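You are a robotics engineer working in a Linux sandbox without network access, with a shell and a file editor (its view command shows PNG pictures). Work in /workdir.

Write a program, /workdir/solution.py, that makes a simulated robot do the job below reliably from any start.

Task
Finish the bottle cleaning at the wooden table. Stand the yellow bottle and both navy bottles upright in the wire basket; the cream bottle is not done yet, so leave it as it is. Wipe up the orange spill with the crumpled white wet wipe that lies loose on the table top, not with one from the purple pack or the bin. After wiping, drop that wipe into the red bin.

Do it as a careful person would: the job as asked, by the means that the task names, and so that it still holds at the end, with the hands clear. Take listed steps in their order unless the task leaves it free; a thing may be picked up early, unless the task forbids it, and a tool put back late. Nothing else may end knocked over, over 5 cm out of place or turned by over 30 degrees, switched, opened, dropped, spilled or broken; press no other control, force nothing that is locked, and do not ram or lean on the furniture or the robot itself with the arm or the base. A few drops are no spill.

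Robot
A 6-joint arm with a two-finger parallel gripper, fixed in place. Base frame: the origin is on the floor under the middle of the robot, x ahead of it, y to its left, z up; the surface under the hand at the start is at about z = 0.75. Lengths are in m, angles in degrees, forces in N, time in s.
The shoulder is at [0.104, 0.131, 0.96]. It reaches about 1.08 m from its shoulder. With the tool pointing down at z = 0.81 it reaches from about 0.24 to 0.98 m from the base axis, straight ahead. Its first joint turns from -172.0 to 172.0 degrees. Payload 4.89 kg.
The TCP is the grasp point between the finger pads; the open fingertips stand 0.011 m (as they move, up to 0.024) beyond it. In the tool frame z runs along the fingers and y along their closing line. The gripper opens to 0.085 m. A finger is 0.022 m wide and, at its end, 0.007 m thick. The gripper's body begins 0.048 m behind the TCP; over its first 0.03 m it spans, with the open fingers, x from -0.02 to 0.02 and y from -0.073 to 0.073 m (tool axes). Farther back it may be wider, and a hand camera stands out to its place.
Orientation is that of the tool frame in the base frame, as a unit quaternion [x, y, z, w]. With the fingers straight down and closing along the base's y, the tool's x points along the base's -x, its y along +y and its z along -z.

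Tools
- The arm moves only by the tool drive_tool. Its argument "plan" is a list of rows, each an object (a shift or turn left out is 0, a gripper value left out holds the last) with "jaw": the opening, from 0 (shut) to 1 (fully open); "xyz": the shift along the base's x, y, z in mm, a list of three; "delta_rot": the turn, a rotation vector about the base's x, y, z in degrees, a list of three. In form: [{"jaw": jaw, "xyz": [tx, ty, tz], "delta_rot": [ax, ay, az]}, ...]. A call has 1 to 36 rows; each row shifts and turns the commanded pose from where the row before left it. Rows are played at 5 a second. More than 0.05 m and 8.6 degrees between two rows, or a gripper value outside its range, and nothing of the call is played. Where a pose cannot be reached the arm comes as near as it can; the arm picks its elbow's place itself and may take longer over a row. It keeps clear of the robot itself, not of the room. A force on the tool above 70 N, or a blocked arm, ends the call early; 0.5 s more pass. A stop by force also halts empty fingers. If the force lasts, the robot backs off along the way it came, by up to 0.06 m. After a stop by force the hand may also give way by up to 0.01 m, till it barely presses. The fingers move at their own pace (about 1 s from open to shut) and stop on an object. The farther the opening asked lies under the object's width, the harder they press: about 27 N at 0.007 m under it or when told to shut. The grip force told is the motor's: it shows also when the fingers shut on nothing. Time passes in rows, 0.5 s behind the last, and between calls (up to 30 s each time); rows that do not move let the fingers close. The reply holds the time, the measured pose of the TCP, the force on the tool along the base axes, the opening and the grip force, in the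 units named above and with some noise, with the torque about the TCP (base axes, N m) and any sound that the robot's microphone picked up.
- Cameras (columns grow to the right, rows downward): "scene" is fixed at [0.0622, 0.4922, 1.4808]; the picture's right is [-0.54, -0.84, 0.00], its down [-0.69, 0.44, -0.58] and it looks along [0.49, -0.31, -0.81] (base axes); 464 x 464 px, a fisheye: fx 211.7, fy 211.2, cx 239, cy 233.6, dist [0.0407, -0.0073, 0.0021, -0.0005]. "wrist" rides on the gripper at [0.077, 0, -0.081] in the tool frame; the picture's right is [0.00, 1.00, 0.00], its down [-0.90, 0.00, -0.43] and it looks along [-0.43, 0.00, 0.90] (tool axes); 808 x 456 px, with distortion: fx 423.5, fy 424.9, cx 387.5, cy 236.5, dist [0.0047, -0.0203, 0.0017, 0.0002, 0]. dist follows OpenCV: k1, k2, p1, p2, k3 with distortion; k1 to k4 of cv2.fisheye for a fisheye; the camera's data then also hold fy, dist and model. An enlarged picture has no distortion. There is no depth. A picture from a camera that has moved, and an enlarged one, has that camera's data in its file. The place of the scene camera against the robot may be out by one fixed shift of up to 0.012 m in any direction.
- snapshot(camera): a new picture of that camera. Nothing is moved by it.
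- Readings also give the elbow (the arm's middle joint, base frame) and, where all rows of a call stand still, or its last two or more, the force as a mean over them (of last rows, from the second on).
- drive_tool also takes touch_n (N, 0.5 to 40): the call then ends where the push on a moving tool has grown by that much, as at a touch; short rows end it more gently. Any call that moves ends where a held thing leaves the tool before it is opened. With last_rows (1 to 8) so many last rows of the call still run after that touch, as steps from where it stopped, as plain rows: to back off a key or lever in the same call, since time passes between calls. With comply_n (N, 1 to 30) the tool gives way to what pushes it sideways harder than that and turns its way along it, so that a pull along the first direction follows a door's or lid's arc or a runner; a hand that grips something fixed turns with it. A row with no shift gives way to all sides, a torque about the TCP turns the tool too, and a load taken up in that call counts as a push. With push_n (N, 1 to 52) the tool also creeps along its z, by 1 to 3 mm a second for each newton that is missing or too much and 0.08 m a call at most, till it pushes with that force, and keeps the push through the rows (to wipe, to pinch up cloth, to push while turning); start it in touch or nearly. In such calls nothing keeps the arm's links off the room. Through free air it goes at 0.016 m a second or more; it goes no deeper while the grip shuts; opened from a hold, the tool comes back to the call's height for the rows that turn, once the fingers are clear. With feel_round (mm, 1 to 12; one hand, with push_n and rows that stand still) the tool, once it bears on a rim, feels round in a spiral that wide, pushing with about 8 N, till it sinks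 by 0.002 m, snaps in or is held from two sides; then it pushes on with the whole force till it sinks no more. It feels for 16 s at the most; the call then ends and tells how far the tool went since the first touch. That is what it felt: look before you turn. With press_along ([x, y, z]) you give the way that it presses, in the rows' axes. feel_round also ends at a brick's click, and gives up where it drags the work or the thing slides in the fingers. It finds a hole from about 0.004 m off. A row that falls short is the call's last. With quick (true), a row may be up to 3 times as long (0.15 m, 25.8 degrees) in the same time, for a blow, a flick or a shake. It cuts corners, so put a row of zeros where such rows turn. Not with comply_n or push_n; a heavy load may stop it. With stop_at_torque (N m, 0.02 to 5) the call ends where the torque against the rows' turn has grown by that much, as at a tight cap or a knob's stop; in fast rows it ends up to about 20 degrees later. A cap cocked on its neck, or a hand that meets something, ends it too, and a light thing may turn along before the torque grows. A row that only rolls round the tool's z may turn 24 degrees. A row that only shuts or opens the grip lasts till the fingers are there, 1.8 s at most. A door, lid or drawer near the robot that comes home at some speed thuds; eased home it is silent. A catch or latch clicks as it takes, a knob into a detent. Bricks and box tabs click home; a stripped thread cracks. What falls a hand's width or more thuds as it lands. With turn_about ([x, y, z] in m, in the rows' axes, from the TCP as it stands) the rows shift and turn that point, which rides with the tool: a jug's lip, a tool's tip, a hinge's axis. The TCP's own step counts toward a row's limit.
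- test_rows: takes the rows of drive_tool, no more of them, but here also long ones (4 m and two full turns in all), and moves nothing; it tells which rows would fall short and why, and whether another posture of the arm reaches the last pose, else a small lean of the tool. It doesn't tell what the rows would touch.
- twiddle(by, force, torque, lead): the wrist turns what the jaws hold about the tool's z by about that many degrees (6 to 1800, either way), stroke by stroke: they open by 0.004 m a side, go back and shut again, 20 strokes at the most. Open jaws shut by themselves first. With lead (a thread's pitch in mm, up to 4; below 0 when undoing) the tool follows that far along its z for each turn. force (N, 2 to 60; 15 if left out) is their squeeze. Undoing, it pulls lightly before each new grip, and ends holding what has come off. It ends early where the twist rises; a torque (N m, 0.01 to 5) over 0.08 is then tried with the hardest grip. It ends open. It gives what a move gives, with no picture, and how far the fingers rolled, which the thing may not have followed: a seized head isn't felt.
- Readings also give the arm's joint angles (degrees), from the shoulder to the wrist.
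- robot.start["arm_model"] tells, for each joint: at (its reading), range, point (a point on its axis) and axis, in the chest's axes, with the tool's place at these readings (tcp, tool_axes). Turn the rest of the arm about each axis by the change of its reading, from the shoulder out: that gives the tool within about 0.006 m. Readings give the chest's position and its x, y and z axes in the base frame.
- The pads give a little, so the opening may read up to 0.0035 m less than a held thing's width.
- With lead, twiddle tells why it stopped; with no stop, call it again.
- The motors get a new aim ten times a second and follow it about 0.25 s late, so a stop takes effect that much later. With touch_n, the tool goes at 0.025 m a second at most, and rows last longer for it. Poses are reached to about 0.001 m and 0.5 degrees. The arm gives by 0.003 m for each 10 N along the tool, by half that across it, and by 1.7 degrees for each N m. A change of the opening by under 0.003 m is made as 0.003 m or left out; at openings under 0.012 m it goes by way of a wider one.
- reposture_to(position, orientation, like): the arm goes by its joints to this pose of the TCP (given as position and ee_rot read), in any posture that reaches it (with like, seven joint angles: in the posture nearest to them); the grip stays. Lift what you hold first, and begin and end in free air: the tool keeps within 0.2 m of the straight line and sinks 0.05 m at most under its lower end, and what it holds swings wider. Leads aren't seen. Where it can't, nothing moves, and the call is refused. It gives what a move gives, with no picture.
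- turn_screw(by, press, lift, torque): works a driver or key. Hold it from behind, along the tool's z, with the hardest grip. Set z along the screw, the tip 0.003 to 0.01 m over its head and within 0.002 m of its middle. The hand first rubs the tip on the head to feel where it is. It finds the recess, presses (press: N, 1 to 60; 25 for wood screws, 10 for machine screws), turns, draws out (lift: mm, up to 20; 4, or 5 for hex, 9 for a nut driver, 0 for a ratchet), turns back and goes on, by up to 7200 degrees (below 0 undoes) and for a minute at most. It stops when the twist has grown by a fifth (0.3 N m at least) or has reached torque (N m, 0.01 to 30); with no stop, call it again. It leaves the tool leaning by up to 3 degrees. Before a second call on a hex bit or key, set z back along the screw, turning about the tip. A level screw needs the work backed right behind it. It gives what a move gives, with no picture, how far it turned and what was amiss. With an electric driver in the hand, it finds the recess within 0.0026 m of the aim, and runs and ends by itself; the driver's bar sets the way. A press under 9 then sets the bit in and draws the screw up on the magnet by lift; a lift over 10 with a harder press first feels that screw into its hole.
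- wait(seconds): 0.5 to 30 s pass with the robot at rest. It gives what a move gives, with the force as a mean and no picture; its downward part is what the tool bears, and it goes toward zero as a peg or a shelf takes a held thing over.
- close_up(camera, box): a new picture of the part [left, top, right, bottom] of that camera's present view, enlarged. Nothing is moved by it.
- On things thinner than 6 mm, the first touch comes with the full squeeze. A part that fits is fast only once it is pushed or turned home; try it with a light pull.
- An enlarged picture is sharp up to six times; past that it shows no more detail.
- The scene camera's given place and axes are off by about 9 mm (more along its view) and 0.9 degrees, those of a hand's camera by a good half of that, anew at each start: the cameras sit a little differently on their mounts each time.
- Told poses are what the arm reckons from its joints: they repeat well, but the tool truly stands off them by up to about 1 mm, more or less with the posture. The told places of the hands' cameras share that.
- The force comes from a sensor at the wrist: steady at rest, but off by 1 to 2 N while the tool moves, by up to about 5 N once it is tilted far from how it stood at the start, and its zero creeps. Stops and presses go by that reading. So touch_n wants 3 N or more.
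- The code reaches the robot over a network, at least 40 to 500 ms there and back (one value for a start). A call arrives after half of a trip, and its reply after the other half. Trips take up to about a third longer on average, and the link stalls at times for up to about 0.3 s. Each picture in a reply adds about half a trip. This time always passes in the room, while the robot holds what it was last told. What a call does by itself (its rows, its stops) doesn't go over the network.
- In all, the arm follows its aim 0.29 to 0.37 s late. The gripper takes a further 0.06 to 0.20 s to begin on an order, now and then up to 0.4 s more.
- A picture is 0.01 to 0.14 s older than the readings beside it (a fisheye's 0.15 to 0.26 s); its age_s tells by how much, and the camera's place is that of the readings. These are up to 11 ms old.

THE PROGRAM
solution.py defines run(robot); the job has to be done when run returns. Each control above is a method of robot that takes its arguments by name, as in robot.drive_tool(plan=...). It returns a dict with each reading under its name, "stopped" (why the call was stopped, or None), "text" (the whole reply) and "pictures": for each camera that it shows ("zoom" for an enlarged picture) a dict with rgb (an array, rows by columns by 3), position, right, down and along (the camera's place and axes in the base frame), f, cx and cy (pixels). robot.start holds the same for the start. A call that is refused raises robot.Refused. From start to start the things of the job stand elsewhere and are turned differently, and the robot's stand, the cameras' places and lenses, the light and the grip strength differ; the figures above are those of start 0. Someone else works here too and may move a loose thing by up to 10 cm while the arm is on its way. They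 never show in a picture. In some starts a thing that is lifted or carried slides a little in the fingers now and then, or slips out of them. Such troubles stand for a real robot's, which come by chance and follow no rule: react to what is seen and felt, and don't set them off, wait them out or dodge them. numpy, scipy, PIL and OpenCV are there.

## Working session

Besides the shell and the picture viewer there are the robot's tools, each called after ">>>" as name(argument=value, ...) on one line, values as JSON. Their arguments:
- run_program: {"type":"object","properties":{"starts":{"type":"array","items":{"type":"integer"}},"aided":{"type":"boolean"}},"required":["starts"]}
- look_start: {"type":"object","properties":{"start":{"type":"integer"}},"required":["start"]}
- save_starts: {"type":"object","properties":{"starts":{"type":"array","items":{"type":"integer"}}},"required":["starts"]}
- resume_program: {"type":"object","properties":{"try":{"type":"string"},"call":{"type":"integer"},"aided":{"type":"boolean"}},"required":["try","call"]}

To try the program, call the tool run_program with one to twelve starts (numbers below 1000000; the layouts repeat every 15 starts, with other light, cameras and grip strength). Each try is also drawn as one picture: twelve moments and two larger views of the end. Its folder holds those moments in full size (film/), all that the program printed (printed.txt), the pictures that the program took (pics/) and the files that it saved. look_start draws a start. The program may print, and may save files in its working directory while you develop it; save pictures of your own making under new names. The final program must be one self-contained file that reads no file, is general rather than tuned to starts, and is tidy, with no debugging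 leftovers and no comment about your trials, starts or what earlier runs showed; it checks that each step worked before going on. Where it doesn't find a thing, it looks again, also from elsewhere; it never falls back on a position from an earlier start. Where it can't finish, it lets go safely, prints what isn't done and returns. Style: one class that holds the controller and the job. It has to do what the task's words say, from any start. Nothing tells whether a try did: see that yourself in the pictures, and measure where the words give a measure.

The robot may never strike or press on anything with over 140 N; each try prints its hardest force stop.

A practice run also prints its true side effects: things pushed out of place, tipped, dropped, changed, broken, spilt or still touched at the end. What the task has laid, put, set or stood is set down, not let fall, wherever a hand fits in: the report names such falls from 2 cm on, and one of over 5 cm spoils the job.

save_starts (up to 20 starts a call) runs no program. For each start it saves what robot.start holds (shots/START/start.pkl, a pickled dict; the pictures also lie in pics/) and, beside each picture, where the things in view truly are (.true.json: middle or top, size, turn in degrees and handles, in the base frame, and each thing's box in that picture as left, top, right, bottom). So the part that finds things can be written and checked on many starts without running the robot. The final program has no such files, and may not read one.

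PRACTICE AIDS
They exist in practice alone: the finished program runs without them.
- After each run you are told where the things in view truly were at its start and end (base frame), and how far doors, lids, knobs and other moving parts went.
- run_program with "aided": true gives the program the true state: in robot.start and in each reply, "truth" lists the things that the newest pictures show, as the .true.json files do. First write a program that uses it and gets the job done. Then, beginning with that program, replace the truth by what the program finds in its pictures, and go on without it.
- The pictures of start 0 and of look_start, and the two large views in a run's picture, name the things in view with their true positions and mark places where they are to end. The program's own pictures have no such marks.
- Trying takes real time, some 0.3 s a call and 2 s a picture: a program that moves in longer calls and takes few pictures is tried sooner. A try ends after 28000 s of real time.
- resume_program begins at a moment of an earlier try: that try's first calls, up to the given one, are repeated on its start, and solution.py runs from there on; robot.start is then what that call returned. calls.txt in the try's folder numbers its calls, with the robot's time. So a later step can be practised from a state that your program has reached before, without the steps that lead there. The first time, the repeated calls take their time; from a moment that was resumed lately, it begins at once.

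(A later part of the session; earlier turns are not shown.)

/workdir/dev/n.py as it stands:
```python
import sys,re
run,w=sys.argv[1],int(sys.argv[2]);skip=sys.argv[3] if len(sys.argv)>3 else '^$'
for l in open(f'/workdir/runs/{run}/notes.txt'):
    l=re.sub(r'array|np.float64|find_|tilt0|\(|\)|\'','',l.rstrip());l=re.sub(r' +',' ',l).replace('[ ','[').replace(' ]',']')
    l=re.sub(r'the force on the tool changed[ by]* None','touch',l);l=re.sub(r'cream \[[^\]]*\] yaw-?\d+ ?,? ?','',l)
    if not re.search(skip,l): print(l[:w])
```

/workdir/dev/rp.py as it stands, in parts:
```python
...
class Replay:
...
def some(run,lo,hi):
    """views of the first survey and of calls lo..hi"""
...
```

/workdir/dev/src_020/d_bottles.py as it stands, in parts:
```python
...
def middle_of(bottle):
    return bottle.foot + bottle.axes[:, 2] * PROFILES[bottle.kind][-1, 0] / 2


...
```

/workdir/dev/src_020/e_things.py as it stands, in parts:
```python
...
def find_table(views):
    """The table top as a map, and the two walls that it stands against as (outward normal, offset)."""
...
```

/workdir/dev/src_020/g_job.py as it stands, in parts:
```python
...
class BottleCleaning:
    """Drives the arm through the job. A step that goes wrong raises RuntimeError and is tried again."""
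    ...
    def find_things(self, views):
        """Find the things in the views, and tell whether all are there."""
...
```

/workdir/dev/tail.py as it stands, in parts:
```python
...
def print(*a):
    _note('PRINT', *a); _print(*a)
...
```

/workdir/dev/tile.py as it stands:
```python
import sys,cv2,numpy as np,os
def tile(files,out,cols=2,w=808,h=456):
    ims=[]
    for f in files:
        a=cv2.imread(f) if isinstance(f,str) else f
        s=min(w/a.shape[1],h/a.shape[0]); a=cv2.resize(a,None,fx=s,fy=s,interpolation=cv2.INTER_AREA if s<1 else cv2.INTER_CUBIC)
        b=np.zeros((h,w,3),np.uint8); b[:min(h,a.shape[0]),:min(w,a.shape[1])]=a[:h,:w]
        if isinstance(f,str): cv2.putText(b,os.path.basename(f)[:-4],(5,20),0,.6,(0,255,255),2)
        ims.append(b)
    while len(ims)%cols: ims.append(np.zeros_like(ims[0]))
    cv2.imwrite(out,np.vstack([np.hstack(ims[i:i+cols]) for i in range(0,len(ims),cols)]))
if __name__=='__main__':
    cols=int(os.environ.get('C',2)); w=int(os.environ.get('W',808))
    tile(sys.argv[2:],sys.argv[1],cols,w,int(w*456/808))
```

```bash
cd /workdir; sed -n 1,330p src/g_job.py
```

```text
# ---------------------------------------------------------------- the job

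OVERVIEW_POSES = np.array([[0.42, -0.15, 1.36, 0, -25], [0.5, 0.1, 1.36, 50, -12], [0.5, -0.12, 1.36, -55, -5],
                           [0.68, -0.02, 1.26, 0, 0]])
# Further looks at the table: the target's way back from the far wall and from the right wall, and the line of sight.
TABLE_LOOKS = [(0.14, 0.3, -25, 35), (0.14, 0.62, 20, 35), (0.2, 0.45, -50, 20), (0.2, 0.75, -20, 20),
               (0.6, 0.25, -60, 15), (0.6, 0.65, 60, 15), (0.12, 0.2, 0, 30), (0.6, 0.95, 80, 20)]
IN_BASKET, ON_TABLE, LAID_DOWN = GOALS = ("stand in the basket", "stand on the table", "lay on the table")
TABLE_GOALS = (ON_TABLE, LAID_DOWN)
ABOVE_BOTTLES = TABLE_Z + 0.18
NO_FLOOR = 0.0
PINCH_OPENING = 0.068
HANGING_WIPE = np.array([[-0.035, 0, 0.03, 0.025], [0, 0, 0.05, 0.025], [0.035, 0, 0.03, 0.025]])
WIPE_BOUNDS = np.array([[(x, y, z) for x in (-0.08, 0.08) for y in (-0.028, 0.028)] for z in (0.0, 0.1)])


class BottleCleaning:
    """Drives the arm through the job. A step that goes wrong raises RuntimeError and is tried again."""

    def __init__(self, robot):
        self.robot = robot
        self.read(robot.start)
        self.cast = colour_cast(robot.start["pictures"]["wrist"])
        self.mount = self.table = self.basket = self.bin = self.pack = self.wipe = self.spill = None
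        self.bottles, self.stowed_spots, self.doubted_spots = [], [], []
        self.held = self.bin_before = None
        self.has_wipe = self.surveyed = False
        self.chance, self.look_turn = np.random.default_rng(0), 0.0

    # ---- moving

    def read(self, reply):
        """Take the tool's state from a reply, and tell why the call stopped."""
        self.axes = Rotation.from_quat(reply["ee_rot"]).as_matrix()
        turn = bearing(self.axes[:, 1]) - 90
        lean = np.degrees(np.arctan2(self.axes[:, 2] @ heading(turn), -self.axes[2, 2]))
        self.pose = unwound(np.r_[reply["position"], turn, lean])[0]
        self.opening = reply["opening"]
        return reply.get("stopped")

    def play(self, poses, **options):
        """Drive through poses, one for each row, and tell why the arm stopped early."""
        for first in range(0, len(poses), 36):
            part = poses[first:first + 36]
            shifts = np.diff(np.vstack([self.pose[:3], part[:, :3]]), axis=0) * 1000
            frames = Rotation.from_matrix(np.concatenate([[self.axes], tool_axes(part)]))
            turns = (frames[1:] * frames[:-1].inv()).as_rotvec(degrees=True)
            plan = [{"xyz": shift.tolist(), "delta_rot": turn.tolist()} for shift, turn in zip(shifts, turns)]
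            stopped = self.read(self.robot.drive_tool(plan=plan, **options))
            least = 0.015 if self.held is not None else 0.0007 if self.has_wipe else -np.inf
            if self.opening < least or "left the tool" in (stopped or ""):
                self.held, self.has_wipe = None, False
                raise RuntimeError("what the hand held has slipped out")
            if stopped:
                return stopped
        return None

    def move(self, goal, step=None):
        """Go straight to a pose through free air, more slowly with a bottle."""
        step = step or (0.04 if self.held is None else 0.025)
        while len(eased(self.pose, goal, step)) > 36:
            self.move((self.pose + goal) / 2, step)
        stopped = self.play(eased(self.pose, goal, step))
        if stopped or np.linalg.norm(self.pose[:3] - goal[:3]) > 0.012:
            raise RuntimeError(f"a move ended early ({stopped})")

    def feel(self, goal, step, force=4.0):
        """Go straight toward a pose until something is touched, and tell whether it was."""
        stopped = self.play(steady(self.pose, goal, step), touch_n=force)
        if stopped and "force" not in stopped:
            raise RuntimeError(f"a move ended early ({stopped})")
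        return stopped is not None

    def set_jaws(self, opening, sink=0.0):
        jaw = float(np.clip(opening / FULL_OPENING, 0, 1))
        self.read(self.robot.drive_tool(plan=[{"jaw": jaw, "xyz": [0, 0, -1000 * sink]}, {}, {}]))

    def hand(self, opening, held):
        """The spheres that cover the hand and its load."""
        load = [] if held is None else [bottle_spheres(held)]
        return np.vstack([hand_spheres(opening)] + load + [HANGING_WIPE] * self.has_wipe)

    def blocks(self, without=None):
        blocks = [block for block in (self.basket, self.bin, self.pack) if block is not None]
        return blocks + [block for bottle in self.others(without) for block in bottle_blocks(bottle)]

    def gaps(self, floor, hand=None, without=None):
        """The clearance at poses as a function, for the present hand or another one, leaving out one bottle."""
        hand = self.hand(self.opening, self.held) if hand is None else hand
        blocks, walls = self.blocks(without), self.table.walls if self.table else []
        return lambda poses: clearance(poses, hand, blocks, walls, floor)

    def clearest(self, paths, costs, hand, place, without=None):
        """Of several paths of the hand, the one that has most room at least cost."""
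        gaps = self.gaps(NO_FLOOR, hand, without)
        room = np.array([gaps(path).min() for path in paths])
        if room.max() < 0.004:
            raise RuntimeError(f"the hand has no room at {place}")
        return paths[np.where(room < 0.004, np.inf, costs - np.minimum(room, 0.05)).argmin()]

    def drop_risks(self, poses):
        """The harm that the held bottle could do by falling at poses: more from high up, near things and edges."""
        middles = poses[:, :3] + tool_axes(poses) @ middle_of(self.held)
        room = np.min([table_margin(self.table, middles)] +
                      [outline_distance(middles, block) for block in self.blocks() if not block.hollow], axis=0)
        return 0.15 * np.maximum(middles[:, 2] - TABLE_Z - 0.06, 0) * (1 + 3 * np.clip(1 - room / 0.18, 0, 1))

    def travel(self, goal, low=False):
        """Go to a pose by a clear route, above the bottles' height unless it may be low and all bottles are known."""
        all_known = len(self.bottles) + (self.held is not None) == sum(BOTTLE_COUNTS.values())
        gaps = self.gaps(TABLE_Z if low and all_known else ABOVE_BOTTLES)
        route = plan_route(gaps, None if self.held is None else self.drop_risks, self.pose, goal)
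        if route is None:
            raise RuntimeError("there is no clear route")
        for pose in route:
            self.move(pose)

    def rise(self, without=None):
        """Draw the hand up from among the things, the clearest way; it may be round one bottle."""
        hand = self.hand(self.opening, self.held)
        lack = ABOVE_BOTTLES + 0.03 - (self.pose[2] + hand[:, :3] @ self.axes[2] - hand[:, 3]).min()
        if lack > 0.01:
            inward = heading(bearing(SHOULDER - self.pose[:3]))
            goals = np.array([shifted(self.pose, lack * (UP + slope * inward)) for slope in (0, 0.25, 0.6)] +
                             [backed_off(self.pose, lack)])
            room = leg_gaps(self.gaps(NO_FLOOR, without=without), self.pose + 0.15 * (goals - self.pose), goals, 10)
            self.move(goals[np.minimum(room, 0.005).argmax()], 0.02)

    # ---- looking

    def take_view(self):
        """A picture from here, with what the hand holds masked out."""
        picture = self.robot.snapshot(camera="wrist")["pictures"]["wrist"]
        view = make_view(picture, self.pose, self.opening, self.cast, self.mount)
        if self.held is not None:
            view.free &= ~silhouette(view, bottle_rings(carried(self.held, self.pose), 0.01))
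        if self.has_wipe:
            view.free &= ~silhouette(view, self.pose[:3] + WIPE_BOUNDS @ self.axes.T)
        return view

    def look_from(self, pose, low=False):
        self.travel(pose, low)
        return self.take_view()

    def look_at(self, target, distance, sight, aside=0.0):
        """A view of a target from about this distance and along about this line of sight, past the bin."""
        poses, costs = viewpoints(target, distance, sight, aside)
        costs += np.abs(poses[:, 3] - self.pose[3]) / 400
        if self.bin is not None:
            rays = np.linspace(target, poses[:, :3] + tool_axes(poses) @ CAMERA, 9)[2:]
            costs += 20 * np.maximum(0.07 - block_distance(rays, self.bin).min(0), 0)
        costs[self.gaps(ABOVE_BOTTLES)(poses) < 0.025] = np.inf
        if not np.isfinite(costs.min()):
            raise RuntimeError("there is no place to look from")
        return self.look_from(poses[costs.argmin()])

    def solids(self):
        """The outlines of the things that hide the table."""
        blocks = [block_rings(block) for block in (self.basket, self.bin, self.pack) if block is not None]
        return blocks + [bottle_rings(bottle, 0.005) for bottle in self.bottles]

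    def survey(self):
        """Find all things anew, looking from further places while any is missing."""
        views = [self.look_from(pose) for pose in OVERVIEW_POSES]
        if self.table is None:
            self.mount = calibrate_mount(views)
            views = [with_mount(view, self.mount) for view in views]
            self.table = find_table(views)
        if self.table is None:
            raise RuntimeError("the table is not in view")
        self.bin = find_bin(views, self.bin) or self.bin
        if self.basket is not None:
            inside = top_of(self.basket) - UP * 0.08
            views += [self.look_at(inside, 0.38, sight) for sight in (-UP, *self.side_sights(inside, 25))]
        views += [self.look_at(middle_of(bottle), 0.35, -UP) for bottle in self.bottles if not is_upright(bottle)]
        ahead, left = self.table.walls[0][0], -self.table.walls[1][0]
        for count, (back, aside, toward, slant) in enumerate(TABLE_LOOKS):
            target = self.table.corner - ahead * back + left * aside + UP * 0.06
            views.append(self.look_at(target, 0.5, sight_line(toward, slant)))
            if count % 2 and self.find_things(views):
                break
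        self.surveyed = True

    def find_things(self, views):
        """Find the things in the views, and tell whether all are there."""
        self.bin = find_bin(views, self.bin) or self.bin
        self.basket = find_basket(views)
        self.pack = find_pack(views, self.table) or self.pack
        self.bottles = find_bottles(views, self.table, self.bin, self.bottles)
        if not self.has_wipe:
            self.wipe = find_wipe(views, self.table, self.solids())
        if self.spill is None:
            self.spill = find_spill(views, self.table, self.solids())
        things = [self.bin, self.basket, self.spill] + [self.wipe] * (not self.has_wipe)
        return len(self.bottles) == sum(BOTTLE_COUNTS.values()) and all(thing is not None for thing in things)

    def others(self, bottle):
        return [other for other in self.bottles if other is not bottle]

    def doubt(self, name, spot):
        """Raise that a thing has moved, unless it has twice been found at this spot after all."""
        self.doubted_spots.append(spot)
        if sum(np.linalg.norm(spot - earlier) < 0.02 for earlier in self.doubted_spots) <= 2:
            raise RuntimeError(f"{name} is not where it was")

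    def check_scene(self, view):
        """Make sure that the bin, the basket and the bottles in a view are where they were."""
        if self.bin is not None and bin_is_gone(view, self.bin):
            self.doubt("the bin", top_of(self.bin))
        if self.basket is not None and missing_rim(view, self.basket) > 0.06:
            self.doubt("the basket", top_of(self.basket))
        for bottle in self.bottles:
            pro, contra = tally([view], [bottle_evidence(view, bottle.kind, self.others(bottle), self.bin)], bottle)[0]
            if contra > 0.0012 and pro < contra:
                self.doubt(f"a {bottle.kind} bottle", middle_of(bottle))

    def side_sights(self, target, slant):
        """Lines of sight to a target from its left and right, the handier first."""
        turns = bearing(target - SHOULDER) + self.look_turn + np.array([-35, 35])
        return [sight_line(turn, slant) for turn in sorted(turns, key=lambda turn: abs(turn - self.pose[3]))]

    def look_twice(self, target, distance):
        """Two slanted views of a target, in which nothing has moved."""
        views = []
        for sight in self.side_sights(target, 35):
            views.append(self.look_at(target, distance, sight))
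            self.check_scene(views[-1])
        return views

    def measure(self, bottle, views, least=0.75):
        """Fit a bottle anew to close views, which have to support it."""
        better, share = refit(views, bottle, self.others(bottle), self.bin)
        if share < least:
            raise RuntimeError(f"the views of a {bottle.kind} bottle disagree")
        self.bottles = self.others(bottle) + [better]
        return better

    # ---- the bottles

    def in_basket(self, bottle):
        return self.basket is not None and outline_distance(middle_of(bottle), self.basket) < -0.02

    def is_stowed(self, bottle):
        """Whether a bottle stands upright in the basket, where it was set down."""
        as_set = any(np.linalg.norm(bottle.foot - spot) < 0.03 for spot in self.stowed_spots)
        return as_set and self.in_basket(bottle) and is_upright(bottle)

    def loose_bottles(self):
        return [bottle for bottle in self.bottles if bottle.kind != "cream" and not self.is_stowed(bottle)]

    def grasps(self, bottle, shift=0):
        """The grasps of a bottle, or of it after a shift, that the hand has room for, best first."""
        options = grasp_options(bottle._replace(foot=bottle.foot + shift))
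        for opening in {option.opening for option in options}:
            group = [option for option in options if option.opening == opening]
            poses = np.array([option.pose for option in group])
            gaps = self.gaps(NO_FLOOR, hand_spheres(opening), bottle)
            room = np.minimum(leg_gaps(gaps, poses, np.array([option.entry for option in group])),
                              gaps(shifted(poses, UP * 0.03)))
            stretch = np.maximum(35 - solve_arm(poses)[0][:, 2], 0)
            for option, gap, strain in zip(group, room, stretch):
                option.cost += 0.0003 * strain - min(gap, 0.025) if gap > 0.004 else np.inf
        return sorted((option for option in options if option.cost < 1), key=lambda option: option.cost)

    def table_spots(self, without):
        """Free places on the table, and how cramped or far off each is."""
        spots = self.table.grid[::10, ::10].reshape(-1, 3)
        room = np.min([table_margin(self.table, spots) - 0.02] +
                      [outline_distance(spots, block) for block in self.blocks(without)] +
                      [np.linalg.norm(spots[:, None] - points[::10], axis=-1).min(1)
                       for points in (self.wipe, self.spill) if points is not None], axis=0)
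        start = self.pose[:3] if without is None else without.foot
        reach, way = (np.linalg.norm((spots - point)[:, :2], axis=1) for point in (SHOULDER, start))
        costs = 0.1 * np.abs(reach - 0.62) + 0.08 * way - 0.4 * np.minimum(room, 0.13)
        best = np.argsort(np.where(room > 0.04, costs, np.inf))[:min(30, max((room > 0.04).sum(), 1))]
        return spots[best], costs[best]

    def placement(self, held, width, goal, without=None):
        """The best pose to set a held bottle down for a goal, with its cost; else None.

        A bottle that is laid down points its lid into the open, from where the hand can then stand it up.
        """
        lean = upright_lean(held)
        lean -= np.sign(lean) * 90 * (goal == LAID_DOWN)
        if abs(lean) > 82:
            return None
        if goal == IN_BASKET:
            spots, costs = basket_spots(self.basket, self.others(without))
        else:
            spots, costs = self.table_spots(without)
        poses = resting_poses(held, lean, spots)
        costs = np.tile(costs, len(poses) // len(spots)) + 0.00002 * np.abs(poses[:, 3] - self.pose[3])
        if goal == LAID_DOWN:
            beyond_lid = poses[:, :3] + tool_axes(poses) @ (middle_of(held) + 0.12 * held.axes[:, 2]) + UP * 0.1
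            room = room_at(beyond_lid, self.blocks(without), self.table.walls)
            costs += self.chance.uniform(0, 0.005, len(costs)) - 0.4 * np.minimum(room, 0.16)
        opening = min(width + 0.022, FULL_OPENING)
        costs[clearance(poses, hand_spheres(opening), [], [], TABLE_Z) < -0.004] = np.inf
        gaps = self.gaps(NO_FLOOR, self.hand(opening, held), without)
        best = np.argsort(costs - 2 * np.minimum(gaps(poses), 0.018))[:40]
        room = leg_gaps(gaps, poses[best], shifted(poses[best], UP * 0.18), 10)
        costs = np.where(room > 0.006, costs[best] - 2 * np.minimum(room, 0.018), np.inf)
        if not np.isfinite(costs.min()):
            return None
        return SimpleNamespace(goal=goal, pose=poses[best[costs.argmin()]], cost=costs.min())

    def choose_grasp(self, bottle, goals):
        """A sure grasp with which a bottle can be stood in the basket, or else one that brings it nearer to that."""
        grasps = self.grasps(bottle)
        for goal in goals:
            by_lean, rated = {}, []
            for grasp in grasps:
                if grasp.sure or goal != IN_BASKET:
                    by_lean.setdefault(round(upright_lean(gripped(bottle, grasp.pose)) / 5), grasp)
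            for grasp in by_lean.values():
                place = len(rated) < 3 and self.placement(gripped(bottle, grasp.pose), grasp.width, goal, bottle)
                rated += [(grasp.cost + place.cost, grasp)] if place else []
            if rated:
                return min(rated, key=lambda entry: entry[0])[1]
        raise RuntimeError(f"there is no room to set a {bottle.kind} bottle down")

    def pick_bottle(self, bottle, grasp, views):
        """Go to a bottle, measure it once more, grip it and lift it."""
        self.set_jaws(grasp.opening)
        view = self.look_from(grasp.entry, low=True)
        self.check_scene(view)
        bottle = self.measure(bottle, views + [view])
        exact = min(grasp_options(bottle),
                    key=lambda option: np.abs((option.pose - grasp.pose) * (1, 1, 1, 0.004, 0.01)).sum())
        self.move(exact.pose + 0.7 * (exact.entry - exact.pose))
```

```bash
cd /workdir; sed -n 330,610p src/g_job.py
```

```text
        self.move(exact.pose + 0.7 * (exact.entry - exact.pose))
        if self.feel(exact.pose, 0.005):
            raise RuntimeError("the hand met something on its way to a bottle")
        self.set_jaws(0)
        if self.opening < 0.02:
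            self.set_jaws(grasp.opening)
            raise RuntimeError("the jaws did not close on the bottle")
        self.held, self.bottles = gripped(bottle, self.pose), self.others(bottle)
        self.move(shifted(self.pose, UP * 0.035), 0.015)
        if self.in_basket(bottle):
            self.rise()

    def set_down(self, goals):
        """Carry the held bottle to the first goal that has room, lower it until it rests, and let go."""
        place = next(filter(None, (self.placement(self.held, self.opening, goal) for goal in goals)), None)
        if place is None:
            raise RuntimeError("there is no room to set the bottle down")
        if place.goal == IN_BASKET:
            self.check_scene(self.look_from(shifted(place.pose, UP * 0.19), low=True))
            self.move(shifted(place.pose, UP * 0.045))
        else:
            self.travel(shifted(place.pose, UP * 0.05), low=True)
        self.feel(shifted(place.pose, -UP * 0.06), 0.0025)
        self.release_bottle()

    def release_bottle(self):
        """Open the jaws, sinking as far as the fingertips draw back, and see that the bottle stays behind."""
        bottle, opening = settled(carried(self.held, self.pose)), self.opening + 0.022
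        self.held = None
        self.bottles.append(bottle)
        self.stowed_spots.append(bottle.foot)
        for sink in (0.004, 0.007, 0.007):
            self.set_jaws(opening, sink)
            before = self.take_view()
            self.move(shifted(self.pose, UP * 0.015), 0.01)
            if sameness(before, self.take_view(), bottle) < 0.93:
                break
            self.feel(shifted(before.pose, UP * sink), 0.0025)
            self.set_jaws(0)
        self.set_jaws(opening)
        self.rise(bottle)

    def move_bottle(self, bottle, goals):
        """Measure a bottle from close by and take it to a goal, or else make room for the hand."""
        views = self.look_twice(middle_of(bottle), 0.3)
        bottle = self.measure(bottle, views)
        if self.grasps(bottle):
            grasp = self.choose_grasp(bottle, goals)
            self.pick_bottle(bottle, grasp, views)
            self.set_down(goals if grasp.sure else TABLE_GOALS)
            self.check_scene(self.take_view())
        else:
            self.make_room(bottle)

    def way_out(self, bottle):
        """A free shift that brings a fallen bottle to where it can be gripped; else None."""
        spheres, rated = bottle_spheres(bottle), []
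        for turn, length in product(range(0, 360, 30), (0.025, 0.05, 0.08)):
            shift = heading(turn) * length
            points = spheres[:, :3] + np.linspace(0, shift, 5)[:, None]
            room = (room_at(points, self.blocks(bottle), self.table.walls) - spheres[:, 3]).min(1)
            if room.min() > min(room[0], 0) - 0.002 and table_margin(self.table, middle_of(bottle) + shift) > 0.05:
                rated += [(grasp.cost + 0.05 * length, turn, length) for grasp in self.grasps(bottle, shift)[:1]]
        return heading(min(rated)[1]) * min(rated)[2] if rated else None

    def drag(self, bottle, shift):
        """Press lightly behind the crest of a fallen bottle with the shut fingertips, and draw it along."""
        turn, lean, along, behind = np.array(list(product(range(-180, 180, 15), range(-30, 31, 10), (0, -0.025, 0.025),
                                                          (0.014, 0.007, 0)))).T
        spots = middle_of(bottle) + np.outer(along, bottle.axes[:, 2]) - np.outer(behind, shift / np.linalg.norm(shift))
        poses = np.column_stack([spots + UP * 0.02, turn, lean])
        lowest_edge = np.outer(np.sign(lean), (0.011, 0, 0)) + (0, 0, tip_length(0))
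        poses = unwound(shifted(poses, -np.einsum("nij,nj->ni", tool_axes(poses), lowest_edge)))
        paths = np.concatenate([np.linspace(shifted(poses, UP * 0.18), poses, 7, axis=1),
                                np.linspace(poses, shifted(poses, shift), 4, axis=1)], axis=1)
        costs = 0.0002 * np.abs(lean) + 0.2 * np.abs(along) - 2 * behind + self.chance.uniform(0, 0.01, len(poses))
        path = self.clearest(paths, costs, hand_spheres(0), "a fallen bottle", bottle)
        self.set_jaws(0)
        self.check_scene(self.look_from(path[0], low=True))
        self.move(shifted(path[6], UP * 0.04))
        if not self.feel(shifted(path[6], -UP * 0.02), 0.0025):
            raise RuntimeError("the fingers did not meet the fallen bottle")
        stroke = np.vstack([[self.pose] * 3, steady(self.pose, shifted(self.pose, shift), 0.003)])
        self.play(stroke, push_n=5, press_along=[0, 0, -1])
        self.rise(bottle)
        self.bottles = self.others(bottle) + [bottle._replace(foot=bottle.foot + shift)]

    def make_room(self, bottle):
        """Draw a bottle that cannot be gripped into the open, or else take its nearest neighbour away."""
        shift = None if is_upright(bottle) else self.way_out(bottle)
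        neighbours = [other for other in self.others(bottle) if other.kind != "cream" and self.grasps(other)
                      and np.linalg.norm(middle_of(other) - middle_of(bottle)) < 0.25]
        if is_upright(bottle) and self.in_basket(bottle):
            self.stowed_spots.append(bottle.foot)
        elif shift is not None:
            self.drag(bottle, shift)
        elif neighbours:
            self.move_bottle(min(neighbours, key=lambda other: np.linalg.norm(middle_of(other) - middle_of(bottle))),
                             TABLE_GOALS)
        else:
            raise RuntimeError(f"the hand has no room at a {bottle.kind} bottle")

    def effort(self, bottle):
        """The order in which loose bottles are taken: those astray in the basket first, then the easiest."""
        return not self.in_basket(bottle), min((grasp.cost for grasp in self.grasps(bottle)), default=np.inf)

    def stow_bottles(self):
        """Stand the bottles in the basket, and see from two sides that all stand there."""
        if self.basket is None:
            raise RuntimeError("the basket is not to be seen")
        for _ in range(10):
            if self.loose_bottles():
                self.move_bottle(min(self.loose_bottles(), key=self.effort), GOALS)
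        views = self.look_twice(top_of(self.basket) - UP * 0.05, 0.38)
        stowed = [self.measure(bottle, views, 0.8) for bottle in self.bottles if self.is_stowed(bottle)]
        if sum(self.is_stowed(bottle) for bottle in stowed) < 3:
            raise RuntimeError("not all bottles stand in the basket")

    # ---- the wipe

    def touch_table(self, pose):
        """Lower the fingers to a pose where they should meet the table."""
        if self.feel(shifted(pose, UP * 0.025), 0.005) or not self.feel(shifted(pose, -UP * 0.01), 0.0015):
            raise RuntimeError("the fingers did not meet the table where they should")

    def check_wipe(self, view):
        """Make sure that nothing in a view has moved, the wipe included."""
        self.check_scene(view)
        share, seen = vote([view], [grown(pale_mask(view), 3)], self.wipe[None], self.solids())
        if share.sum() < 0.65 * seen.sum():
            self.doubt("the wipe", self.wipe.mean(0))

    def take_wipe(self):
        """Pinch the wipe across its middle and lift it."""
        if self.wipe is None:
            raise RuntimeError("the wipe is nowhere on the table")
        self.set_jaws(PINCH_OPENING)
        views = [self.look_at(self.wipe.mean(0), 0.35, -UP)]
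        self.check_wipe(views[0])
        middle, length = pinch_place(self.wipe)
        side, skew, lean = np.array(list(product((0, 180), (0, -15, 15, -30, 30, 90), (0, -10, 10)))).T
        poses = unwound([np.r_[middle[:2], TABLE_Z + 0.016, way] for way in zip(length + side + skew, lean)])
        costs = 0.0003 * np.abs(skew) + 0.002 * np.abs(lean) + 0.00002 * np.abs(poses[:, 3] - self.pose[3])
        descents = np.linspace(poses, shifted(poses, UP * 0.2), 8, axis=1)
        pose = self.clearest(descents, costs, hand_spheres(PINCH_OPENING), "the wipe")[0]
        self.travel(shifted(pose, UP * 0.2))
        self.move(shifted(pose, UP * 0.11))
        views.append(self.take_view())
        self.check_wipe(views[1])
        wipe = find_wipe(views, self.table, self.solids())
        if wipe is not None and np.linalg.norm(pinch_place(wipe)[0] - middle) < 0.02:
            pose[:2] = pinch_place(wipe)[0][:2]
        self.move(shifted(pose, UP * 0.07))
        self.touch_table(pose)
        self.move(shifted(self.pose, UP * 0.012))
        self.set_jaws(0)
        self.has_wipe = True
        self.move(shifted(self.pose, UP * 0.09), 0.02)

    def scrub(self, spill):
        """Press the wipe on the table and take it to and fro over the points of a spill."""
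        turn, lean = np.array(list(product(range(-180, 180, 15), (0, -10, 10, -20, 20)))).T
        paths = []
        for way in zip(turn, lean):
            corners = raster(spill, way[0] + 90, 0.009, 0.011) - tool_axes([0, 0, 0, *way])[:, 2] * 0.027
            poses = unwound([np.r_[corner[:2], TABLE_Z + 0.027, way] for corner in corners])
            poses[:, 3] = poses[0, 3]
            paths.append(np.vstack([shifted(poses[:1], UP * 0.09), poses]))
        costs = 0.003 * np.abs(lean) + 0.00005 * np.abs([path[0, 3] - self.pose[3] for path in paths])
        hover, *corners = self.clearest(paths, costs, hand_spheres(0), "the spill")
        self.travel(hover, low=True)
        self.touch_table(corners[0])
        rows = np.vstack([steady(a, b, 0.01) for a, b in zip(corners, corners[1:])])
        rows[:, 2] = self.pose[2]
        stopped = self.play(rows, push_n=6, press_along=[0, 0, -1])
        if stopped:
            raise RuntimeError(f"a stroke ended early ({stopped})")
        self.rise()

    def wipe_spill(self):
        """Wipe over the spill, and again over whatever is left of it."""
        if self.spill is None or self.bin is None:
            raise RuntimeError("the spill or the bin is not to be seen")
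        if self.bin_before is None:
            self.bin_before = self.look_at(top_of(self.bin), 0.35, -UP)
        left = self.spill
        for _ in range(4):
            if not self.has_wipe:
                self.take_wipe()
            self.scrub(left)
            views = [self.look_at(self.spill.mean(0), 0.32, sight_line(toward, 12), 0.55) for toward in (-90, 90)]
            left = find_residue(views, self.spill, self.solids())
            if left is None:
                return
        raise RuntimeError("some of the spill stays on the table")

    def drop_wipe(self):
        """Let the wipe go low over the deepest hollow in the bin."""
        view = self.bin_before = self.look_at(top_of(self.bin), 0.35, -UP, 0.55)
        waste_bin = find_bin([view], self.bin)
        if waste_bin is None or np.linalg.norm(top_of(waste_bin) - top_of(self.bin)) > 0.025:
            raise RuntimeError("the bin is not where it was")
        middle, length = find_hollow(view, waste_bin)
        poses = unwound([np.r_[middle[:2], self.bin.top + 0.03, length + side, 0] for side in (0, 180)])
        pose = min(poses, key=lambda pose: abs(pose[3] - bearing(middle - SHOULDER)))
        self.travel(shifted(pose, UP * 0.09))
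        self.feel(pose, 0.005, 3.0)
        self.set_jaws(0.05)
        self.has_wipe = False
        self.move(shifted(pose, UP * 0.12), 0.02)
        self.set_jaws(FULL_OPENING)
        self.wipe = None

    def bin_wipe(self):
        """Bring the wipe into the bin, and see that it lies there."""
        if not self.has_wipe and self.wipe is not None:
            self.take_wipe()
            self.rise()
        if self.has_wipe:
            self.drop_wipe()
        if changed_area(self.bin_before, self.look_from(self.bin_before.pose), self.bin) < 0.0008:
            raise RuntimeError("the wipe does not show in the bin")

    # ---- the whole

    def recover(self):
        """Set down a bottle that is still held, get clear of the things, and look at everything again."""
        if self.held is not None:
            self.rise()
            self.set_down(TABLE_GOALS)
        if not self.has_wipe and self.opening < 0.01:
            self.set_jaws(0.03)
        self.rise()
        if not self.has_wipe:
            self.set_jaws(FULL_OPENING)
        self.survey()

    def let_go(self):
        """Lower what the hand still holds until it rests, release it and draw clear."""
        if self.held is not None or self.has_wipe:
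            self.feel(np.r_[self.pose[:2], TABLE_Z + 0.03, self.pose[3:]], 0.005)
            self.set_jaws(self.opening + 0.03)
            self.held, self.has_wipe = None, False
        self.rise()

    def persist(self, step, tries, afresh=True):
        """Try a step until it is done, afresh after each trouble, and tell whether it is."""
        for _ in range(tries):
            try:
                if afresh and not self.surveyed:
                    self.recover()
                step()
                return True
            except (RuntimeError, self.robot.Refused) as trouble:
                print(f"Trouble: {trouble}.")
                self.surveyed, self.look_turn = False, self.chance.uniform(-35, 35)
        return False

    def run(self):
        """Do the steps in their order, see that the bottles still stand, and tell what is not done."""
        stowed = self.persist(self.stow_bottles, 10)
        self.persist(self.let_go, 2, afresh=False)
        wiped = self.persist(self.wipe_spill, 6)
        binned = (wiped or self.has_wipe) and self.persist(self.bin_wipe, 5)
        self.persist(self.let_go, 2, afresh=False)
        stowed = stowed and self.persist(self.stow_bottles, 3)
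        self.persist(self.let_go, 2, afresh=False)
        steps = {"standing the bottles in the basket": stowed, "wiping up the spill": wiped, "binning the wipe": binned}
        undone = [step for step, done in steps.items() if not done]
        print(f"Not done: {', '.join(undone)}." if undone else "The job is done.")


def run(robot):
    BottleCleaning(robot).run()
```

```bash
cd /workdir; cat src/a_head.py src/b_geo.py; cat dev/t_moves.py; cat dev/tail.py
```

```text
"""Stand the yellow and navy bottles in the wire basket, wipe up the spill, and bin the wipe.

A pose of the hand is (x, y, z, heading, lean): the fingers lean from straight down toward the heading, and the
jaws always close along a level line. Lengths are in m, angles in degrees. All things are found with the wrist camera.
"""
from collections import namedtuple
from itertools import combinations, product
from types import SimpleNamespace

import cv2
import numpy as np
from scipy import ndimage, optimize
from scipy.spatial.transform import Rotation

UP = np.array([0.0, 0.0, 1.0])
TABLE_Z = 0.75
FULL_OPENING = 0.085



# ---------------------------------------------------------------- the arm and the room round it

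SHOULDER = np.array([0.06, 0.0, 0.96])
UPPER_ARM, FOREARM, SIDE_STEP, WRIST_LINK, HAND_LENGTH = 0.425, 0.392, 0.134, 0.1, 0.242
JOINT_LOW = np.array([-150, -45, 14, -55, 22, -168])
JOINT_HIGH = np.array([150, 105, 145, 260, 158, 168])

# Spheres (x, y, z, radius) in the tool frame that cover the gripper's body and its camera.
HAND_BODY = np.array([(0, 0, z, 0.041) for z in np.arange(-0.11, -0.28, -0.025)] +
                     [(0.084, 0, -0.1, 0.024), (0.058, 0, -0.117, 0.012), (-0.04, 0, -0.094, 0.022),
                      (-0.04, 0, -0.114, 0.022), (0, -0.018, -0.074, 0.026), (0, 0.018, -0.074, 0.026)])

# An obstacle on the table: a rounded rectangle up to a height, narrower toward its foot by the flare, solid or hollow.
Block = namedtuple("Block", "x y yaw half_x half_y corner top flare hollow")


def heading(angle):
    """The level unit vector at an angle from the base's x."""
    radians = np.radians(angle)
    return np.stack([np.cos(radians), np.sin(radians), np.zeros_like(radians)], -1)


def bearing(vector):
    return float(np.degrees(np.arctan2(vector[1], vector[0])))


def wrap(angle, period=360.0):
    return (angle + period / 2) % period - period / 2


def tool_axes(pose):
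    """The tool's axes at one pose or many, as columns."""
    pose = np.asarray(pose, float)
    ahead, side = heading(pose[..., 3]), heading(pose[..., 3] + 90)
    lean = np.radians(pose[..., 4:5])
    z = ahead * np.sin(lean) - UP * np.cos(lean)
    return np.stack([np.cross(side, z), side, z], -1)


def shifted(pose, shift):
    """One pose or many, shifted in the base frame."""
    pose = np.array(pose, float)
    pose[..., :3] += shift
    return pose


def solve_arm(poses):
    """The joint angles at poses, and the centres and radii of spheres that cover the arm there."""
    axes = tool_axes(poses)
    wrist = poses[:, :3] - HAND_LENGTH * axes[..., 2] - SHOULDER
    out = np.sqrt(np.maximum(wrist[:, 0] ** 2 + wrist[:, 1] ** 2 - SIDE_STEP ** 2, 1e-6))
    q1 = np.degrees(np.arctan2(wrist[:, 1], wrist[:, 0]) - np.arctan2(SIDE_STEP, out))
    ahead, side = heading(q1), heading(q1 + 90)
    link = np.cross(axes[..., 2], side)
    link /= np.linalg.norm(link, axis=1, keepdims=True) + 1e-9
    link_out = (link * ahead).sum(1)
    r, h = out - WRIST_LINK * link_out, wrist[:, 2] - WRIST_LINK * link[:, 2]
    q3 = np.arccos(np.clip((r * r + h * h - UPPER_ARM ** 2 - FOREARM ** 2) / (2 * UPPER_ARM * FOREARM), -1, 1))
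    q2 = np.arctan2(r, h) - np.arctan2(FOREARM * np.sin(q3), UPPER_ARM + FOREARM * np.cos(q3))
    q4 = q2 + q3 + np.arctan2(link[:, 2], link_out)
    q5 = np.arccos((side * axes[..., 2]).sum(1))
    q6 = np.arctan2((axes[..., 1] * link).sum(1), -(axes[..., 0] * link).sum(1))
    joints = np.column_stack([q1, np.degrees(np.column_stack([q2, q3, q4, q5, q6]))])
    elbow = SHOULDER + UPPER_ARM * (ahead * np.sin(q2)[:, None] + UP * np.cos(q2)[:, None])
    wrist = wrist + SHOULDER
    knee = wrist - WRIST_LINK * link
    fore_end = knee - SIDE_STEP * side
    chain = [(SHOULDER + 0.138 * side, elbow + 0.138 * side, 8, 0.062), (elbow, fore_end, 9, 0.055),
             (fore_end - 0.01 * side, knee + 0.02 * side, 4, 0.05), (knee - 0.02 * link, wrist, 4, 0.048)]
    centres = [a[:, None] + (b - a)[:, None] * np.linspace(0, 1, n)[:, None] for a, b, n, _ in chain]
    return joints, np.concatenate(centres, 1), np.concatenate([[radius] * n for _, _, n, radius in chain])


def unwound(poses):
    """The poses with each heading taken in the turn that the last joint can reach."""
    poses = np.array(poses, float).reshape(-1, 5)
    joints = solve_arm(poses)[0]
    reachable = joints[:, 0] - joints[:, 5]
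    poses[:, 3] = reachable + wrap(poses[:, 3] - reachable)
    return poses


def tip_length(opening):
    """How far the fingertips stand beyond the TCP."""
    return np.interp(opening, [0, 0.02, 0.043, 0.068, 0.085], [0.024, 0.0238, 0.022, 0.0165, 0.011])


def hand_spheres(opening):
    """Spheres in the tool frame that cover the whole hand at an opening."""
    tip, half = tip_length(opening), opening / 2
    balls = list(HAND_BODY)
    for s in (-1, 1):
        balls += [(x, s * (half + 0.006), tip - z, 0.007) for x in (-0.006, 0.006) for z in (0.005, 0.016, 0.027)]
        balls += [(0, s * (half + 0.017), tip - 0.05, 0.019), (0, s * (0.52 * half + 0.037), tip - 0.07, 0.02),
                  (0, s * (0.2 * half + 0.046), tip - 0.095, 0.02)]
    return np.array(balls)


def outline_distance(points, block):
    """How far points lie outside a block's outline, seen from above."""
    rel = points[..., :2] - (block.x, block.y)
    c, s = np.cos(np.radians(block.yaw)), np.sin(np.radians(block.yaw))
    u = np.abs(rel[..., 0] * c + rel[..., 1] * s) - block.half_x + block.corner
    v = np.abs(rel[..., 1] * c - rel[..., 0] * s) - block.half_y + block.corner
    return np.hypot(np.maximum(u, 0), np.maximum(v, 0)) + np.minimum(np.maximum(u, v), 0) - block.corner


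def block_distance(points, block):
    """How far points lie from a block; of a hollow one only the wall counts."""
    above = points[..., 2] - block.top
    aside = outline_distance(points, block) + block.flare * np.maximum(-above, 0)
    if block.hollow:
        aside = np.abs(aside) - 0.004
    return np.hypot(np.maximum(aside, 0), np.maximum(above, 0)) + np.minimum(np.maximum(aside, above), 0)


def room_at(points, blocks, walls):
    """How far points lie from the nearest block or wall."""
    to_walls = [offset - points @ normal for normal, offset in walls]
    to_blocks = [block_distance(points, block) for block in blocks]
    return np.min([np.ones(points.shape[:-1]), *to_walls, *to_blocks], axis=0)


def clearance(poses, hand, blocks, walls, floor):
    """Per pose, the least gap to blocks and walls, or twice that of the hand to a floor; -1 where out of reach."""
    joints, arm, radii = solve_arm(poses)
    balls = poses[:, None, :3] + hand[:, :3] @ tool_axes(poses).transpose(0, 2, 1)
    room = room_at(np.concatenate([balls, arm], 1), blocks, walls)
    over_floor = np.concatenate([balls[..., 2] - floor, arm[..., 2] - TABLE_Z], 1)
    radii = np.r_[hand[:, 3], radii]
    gaps = np.minimum(room - radii, 2 * (over_floor - radii)).min(1)
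    to_upper_arm = np.linalg.norm(balls[:, :10, None] - arm[:, None, :8], axis=-1).min((1, 2))
    to_column = np.linalg.norm(balls[..., :2] - SHOULDER[:2], axis=-1).min(1)
    reached = ((joints > JOINT_LOW) & (joints < JOINT_HIGH)).all(1) & (to_upper_arm > 0.14) & (to_column > 0.16)
    return np.where(reached, gaps, -1.0)


from rp import *
def job(run):
    L,S,_=some(run,0,0);j=BottleCleaning(Replay(L));j.table=find_table(S[:4]);j.find_things(S);return j
rng=np.random.default_rng(1)
for run in sys.argv[2:]:
    j=job(run);cream=[b for b in j.bottles if b.kind=='cream'];out=[]
    def free(b):
        s=bottle_spheres(b)
        return (room_at(s[:,:3],j.blocks(),j.table.walls)-s[:,3]).min()>-.002 and table_margin(j.table,middle_of(b))>.02 and not j.in_basket(b)
    for n in range(int(sys.argv[1])):
        while True:
            j.bottles=list(cream);b=displaced(standing(rng.choice(['navy','yellow']),rng.uniform(.3,1.05),rng.uniform(-.55,.4),rng.uniform(-180,180)),0,(90,0,0))
            if free(b): break
        s='%s(%.2f %.2f %.0f):'%(b.kind[0],*middle_of(b)[:2],bearing(b.axes[:,2]))
        for k in range(7):
            j.bottles=cream+[b];j.pose=np.array([.6,0,1.2,0,0.])
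            if not j.grasps(b):
                w=j.way_out(b)
                if w is None: s+='X';break
                b=b._replace(foot=b.foot+w);s+='d';continue
            try: g=j.choose_grasp(b,GOALS)
            except RuntimeError: s+='E';break
            h=gripped(b,g.pose);j.pose=g.pose;j.bottles=list(cream)
            p=next(filter(None,(j.placement(h,g.width,goal) for goal in (GOALS if g.sure else TABLE_GOALS))))
            b=settled(carried(h,p.pose));s+='BTL'[GOALS.index(p.goal)]
            if p.goal==IN_BASKET: break
        out.append(s)
    print(run,' '.join(s.split(':')[1] if s.endswith((':TB',':LTB',':dTB')) else s for s in out),flush=True)


# ---- debugging only
import pickle as _pickle, time as _time, sys as _sys, traceback as _tb
_plain_run = run
np.set_printoptions(precision=3, suppress=True, linewidth=170)
class _Rec:
    def __init__(s, r):
        s._r = r; s.start = r.start; s.Refused = r.Refused; s.log = [('start', {}, r.start)]; s.t = 0
    def __getattr__(s, name):
        def call(**kw):
            try:
                o = getattr(s._r, name)(**kw)
            except s.Refused as e:
                s.log.append((name, kw, e)); raise
            s.log.append((name, kw, o)); s.t = o.get('t', s.t)
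            if o.get('stopped') or o.get('heard'): _note('call', len(s.log) - 1, 't', s.t, str(o.get('stopped'))[11:50], o.get('heard'), o.get('position'), o.get('force'))
            return o
        return call
_lines = []
def _note(*a): _lines.append(' '.join(str(x) for x in a))
def _b(b): return '%s %s yaw%.0f tilt%.0f' % (b.kind, middle_of(b), bearing(b.axes[:, 0]), tilt_of(b))
def _wrap(name, after):
    f = getattr(BottleCleaning, name, None)
    if f is None: return
    def g(self, *a, **k):
        r = f(self, *a, **k)
        m = after(self, a, r)
        if m is not None: _note('[%d %.0fs]' % (len(self.robot.log) - 1, self.robot.t), name, m)
        return r
    setattr(BottleCleaning, name, g)
_wrap('find_things', lambda s, a, r: (r, len(a[0]), [_b(b) for b in s.bottles], s.basket and np.round(s.basket[:3], 3), s.bin and np.round(s.bin[:2], 3), None if s.wipe is None else s.wipe.mean(0), None if s.spill is None else s.spill.mean(0)))
_wrap('choose_grasp', lambda s, a, r: (r.pose, round(float(r.width), 3), round(float(r.cost), 4), bool(r.sure)))
_wrap('way_out', lambda s, a, r: (_b(a[0]), r))
_wrap('drag', lambda s, a, r: (s.pose,))
_wrap('pick_bottle', lambda s, a, r: (s.pose, s.opening))
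_wrap('set_down', lambda s, a, r: (s.pose, _b(s.bottles[-1])))
def _held(s, a, r):
    if s.held is None: return None
    o = s.robot.log[-1][2]; b = carried(s.held, s.pose)
    t = [t for t in o.get('truth', []) if t['name'] == b.kind + ' bottle']
    t = min(t, key=lambda t: np.linalg.norm(middle_of(b) - t['centre'])) if t else None
    return 'held', _b(b), 'lean %.1f' % upright_lean(s.held), 'rim', s.basket and np.round(missing_rim(r, s.basket), 2), t and (t['centre'], t['yaw'], t['tilt'])
_wrap('take_view', _held)
_print = print
def print(*a):
    _note('PRINT', *a); _print(*a)
def run(robot):
    rec = _Rec(robot)
    try:
        _plain_run(rec)
    except Exception:
        _note(_tb.format_exc()); _print(_tb.format_exc()[-600:])
    finally:
        if type(robot).__name__ != 'Replay':
            def slim(o):
                if not isinstance(o, dict): return str(o)
                o = dict(o)
                o['pictures'] = {k: {**p, 'rgb': cv2.imencode('.png', p['rgb'])[1]} for k, p in (o.get('pictures') or {}).items()}
                return o
            _pickle.dump([(n, k, slim(o)) for n, k, o in rec.log], open('log.pkl', 'wb'))
            open('notes.txt', 'w').write('\n'.join(_lines) + '\n')
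            _lines.clear()
def _resumed(robot):
    robot.start = robot.wait(seconds=.5); j = BottleCleaning(robot); s = _pickle.load(open('/workdir/dev/state.pkl', 'rb'))
    j.basket, j.bin, j.pack = (Block(*b) for b in s.pop('blocks')); j.bottles = [Bottle(*b) for b in s.pop('bottles')]
    vars(j).update(s); j.surveyed = True
    return j

def _fwrap(name, fmt):
    f = globals()[name]
    def g(*a, **k):
        r = f(*a, **k); _note(name, fmt(r)); return r
    globals()[name] = g
_fwrap('find_residue', lambda r: None if r is None else (len(r), r.mean(0)))
_fwrap('find_hollow', str)
_fwrap('sameness', lambda r: round(float(r), 2))
_rf = refit
def refit(v, *a):
    r = _rf(v, *a)
    if len(v) < 4: _note('  measure', _b(r[0]), round(r[1], 2))
    return r
_fwrap('changed_area', lambda r: round(r * 1e4, 1))
_wrap('take_wipe', lambda s, a, r: (s.pose, s.opening))
_wrap('scrub', lambda s, a, r: (s.pose, s.opening))
_wrap('bin_wipe', lambda s, a, r: [(t['centre'], t['top_z']) for t in s.robot.log[-1][2].get('truth', []) if t['name'] == 'wet wipe'])
```

```bash
cd /workdir/dev; python3 n.py 021_start85 230 'measure|sameness|take_view' | tail -42; cat > t_85.py <<'E'
from rp import *
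import time
def job(run):
    L,S,_=some(run,0,0);j=BottleCleaning(Replay(L));j.table=find_table(S[:4]);j.find_things(S);return j
j=job('021_start85')
print(j.table.walls,j.table.corner)
for b in j.bottles: print(b.kind,middle_of(b))
print(j.basket,j.bin,j.pack,sep='\n')
E
python3 t_85.py
```

```text
[136 334s] pick_bottle [0.543, -0.274, 0.926, -45.028, 0.044], 0.03
call 142 t 352.0 row 21: touch [0.422, -0.5275, 0.8964] [0.6, -0.8, 0.6]
[148 361s] set_down [0.422, -0.527, 0.982, -45.178, 0.018], yellow [0.422 -0.528 0.83] yaw-45 
[153 371s] choose_grasp [0.93 , -0.315, 0.915, -191.667, -30.], 0.035, -0.0212, True
[161 394s] pick_bottle [0.93 , -0.315, 0.95 , -189.063, -30.084], 0.0365
call 169 t 427.6 row 21: touch [0.5149, -0.6404, 0.9206] [-0.6, -1.1, 1.1]
[175 436s] set_down [0.515, -0.64 , 0.982, 74.717, -30.349], navy [0.514 -0.643 0.836] yaw5 
[181 448s] choose_grasp [0.897, -0.425, 0.915, -190. , -40.], 0.032, -0.0012, True
[190 474s] pick_bottle [0.897, -0.425, 0.95 , -189.914, -39.932], 0.0346
call 191 t 476.6 row 8: the held thing left the tool; th None [0.8574, -0.303, 0.9506] [2.2, -0.3, -0.4]
PRINT Trouble: what the hand held has slipped out.
[212 524s] things True, 9, [yellow [0.423 -0.528 0.83] yaw-44 , navy [0.516 -0.644 0.836] yaw5 , navy [0.937 -0.178 0.772] yaw148 tilt90], [0.462, -0.572, 110.625], [0.382, -0.053], [0.725, -0.338, 0.762], [0.65 , -0.187, 0.75]
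[216 538s] way_out navy [0.938 -0.179 0.771] yaw148 tilt90, None
PRINT Trouble: the hand has no room at a navy bottle.
[238 590s] things True, 10, [yellow [0.424 -0.528 0.83] yaw-47 , navy [0.516 -0.644 0.836] yaw7 , navy [0.938 -0.179 0.771] yaw148 tilt90], [0.462, -0.572, 110.625], [0.382, -0.053], [0.724, -0.337, 0.762], [0.65 , -0.187, 0.75]
[242 604s] way_out navy [0.938 -0.179 0.772] yaw149 tilt90, None
PRINT Trouble: the hand has no room at a navy bottle.
[265 657s] things True, 10, [yellow [0.425 -0.528 0.83] yaw-43 , navy [0.516 -0.643 0.836] yaw7 , navy [0.938 -0.179 0.771] yaw149 tilt90], [0.463, -0.572, 110.812], [0.382, -0.053], [0.724, -0.338, 0.762], [0.65 , -0.187, 0.75]
[269 670s] way_out navy [0.938 -0.18 0.771] yaw149 tilt91, None
PRINT Trouble: the hand has no room at a navy bottle.
[292 723s] things True, 10, [yellow [0.425 -0.528 0.83] yaw-43 , navy [0.516 -0.643 0.836] yaw7 , navy [0.938 -0.179 0.771] yaw149 tilt90], [0.462, -0.572, 110.812], [0.382, -0.052], [0.723, -0.338, 0.762], [0.65 , -0.187, 0.75]
[296 734s] way_out navy [0.938 -0.18 0.772] yaw148 tilt91, None
PRINT Trouble: the hand has no room at a navy bottle.
[320 789s] things True, 10, [yellow [0.425 -0.528 0.83] yaw-43 , navy [0.516 -0.643 0.836] yaw10 , navy [0.938 -0.179 0.771] yaw148 tilt90], [0.463, -0.572, 110.812], [0.382, -0.053], [0.724, -0.337, 0.762], [0.65 , -0.187, 0.75]
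[324 800s] way_out navy [0.938 -0.179 0.771] yaw148 tilt91, None
PRINT Trouble: the hand has no room at a navy bottle.
[346 851s] things True, 10, [yellow [0.424 -0.528 0.83] yaw-42 , navy [0.516 -0.643 0.836] yaw7 , navy [0.938 -0.179 0.772] yaw148 tilt91], [0.462, -0.572, 110.812], [0.382, -0.053], [0.724, -0.338, 0.762], [0.65 , -0.187, 0.75]
[350 863s] way_out navy [0.939 -0.18 0.772] yaw148 tilt92, None
PRINT Trouble: the hand has no room at a navy bottle.
[374 918s] things True, 10, [yellow [0.425 -0.528 0.83] yaw-43 , navy [0.516 -0.643 0.836] yaw9 , navy [0.938 -0.179 0.771] yaw148 tilt91], [0.462, -0.572, 111.], [0.382, -0.053], [0.724, -0.337, 0.762], [0.65 , -0.187, 0.75]
[378 931s] way_out navy [0.938 -0.18 0.772] yaw148 tilt91, None
PRINT Trouble: the hand has no room at a navy bottle.
[401 983s] things True, 10, [yellow [0.425 -0.528 0.83] yaw-42 , navy [0.516 -0.643 0.836] yaw7 , navy [0.938 -0.179 0.772] yaw148 tilt91], [0.463, -0.572, 110.625], [0.382, -0.053], [0.724, -0.337, 0.762], [0.65 , -0.187, 0.75]
call 412 t 1013.5 row 21: touch [0.722, -0.3358, 0.767] [0.2, 0.2, 1.5]
[415 1021s] take_wipe [0.722, -0.336, 0.869, 42.816, 0.125], 0.0019
call 418 t 1033.2 row 19: touch [0.7066, -0.179, 0.7771] [-1.0, -0.4, 2.2]
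[422 1057s] scrub [0.601, -0.19 , 1.033, -29.92 , -9.997], 0.0019
residue None
hollow [0.382, -0.057, 0.992], 70
changed_area 24.4
[435 1095s] bin_wipe []
PRINT Not done: standing the bottles in the basket.
[(array([1., 0., 0.]), np.float64(1.092000000000001)), (array([-0.009, -1.   ,  0.   ]), np.float64(0.7294968860354363))] [ 1.092 -0.739  0.75 ]
navy [ 0.901 -0.428  0.836]
navy [ 0.932 -0.315  0.836]
yellow [0.955 0.052 0.83 ]
cream [ 0.868 -0.179  0.817]
Block(x=np.float64(0.46225000000000005), y=np.float64(-0.5723749999999996), yaw=np.float64(109.875), half_x=0.149, half_y=0.109, corner=0.025, top=0.898, flare=0.135, hollow=True)
Block(x=np.float64(0.3790624999999998), y=np.float64(-0.05062499999999931), yaw=0, half_x=0.116, half_y=0.116, corner=0.116, top=0.992, flare=0.11, hollow=False)
Block(x=0.7706485986709595, y=-0.5801080465316772, yaw=8.972603797912598, half_x=0.1332410045862198, half_y=0.08083755457401276, corner=0.01, top=0.798, flare=0, hollow=False)
```

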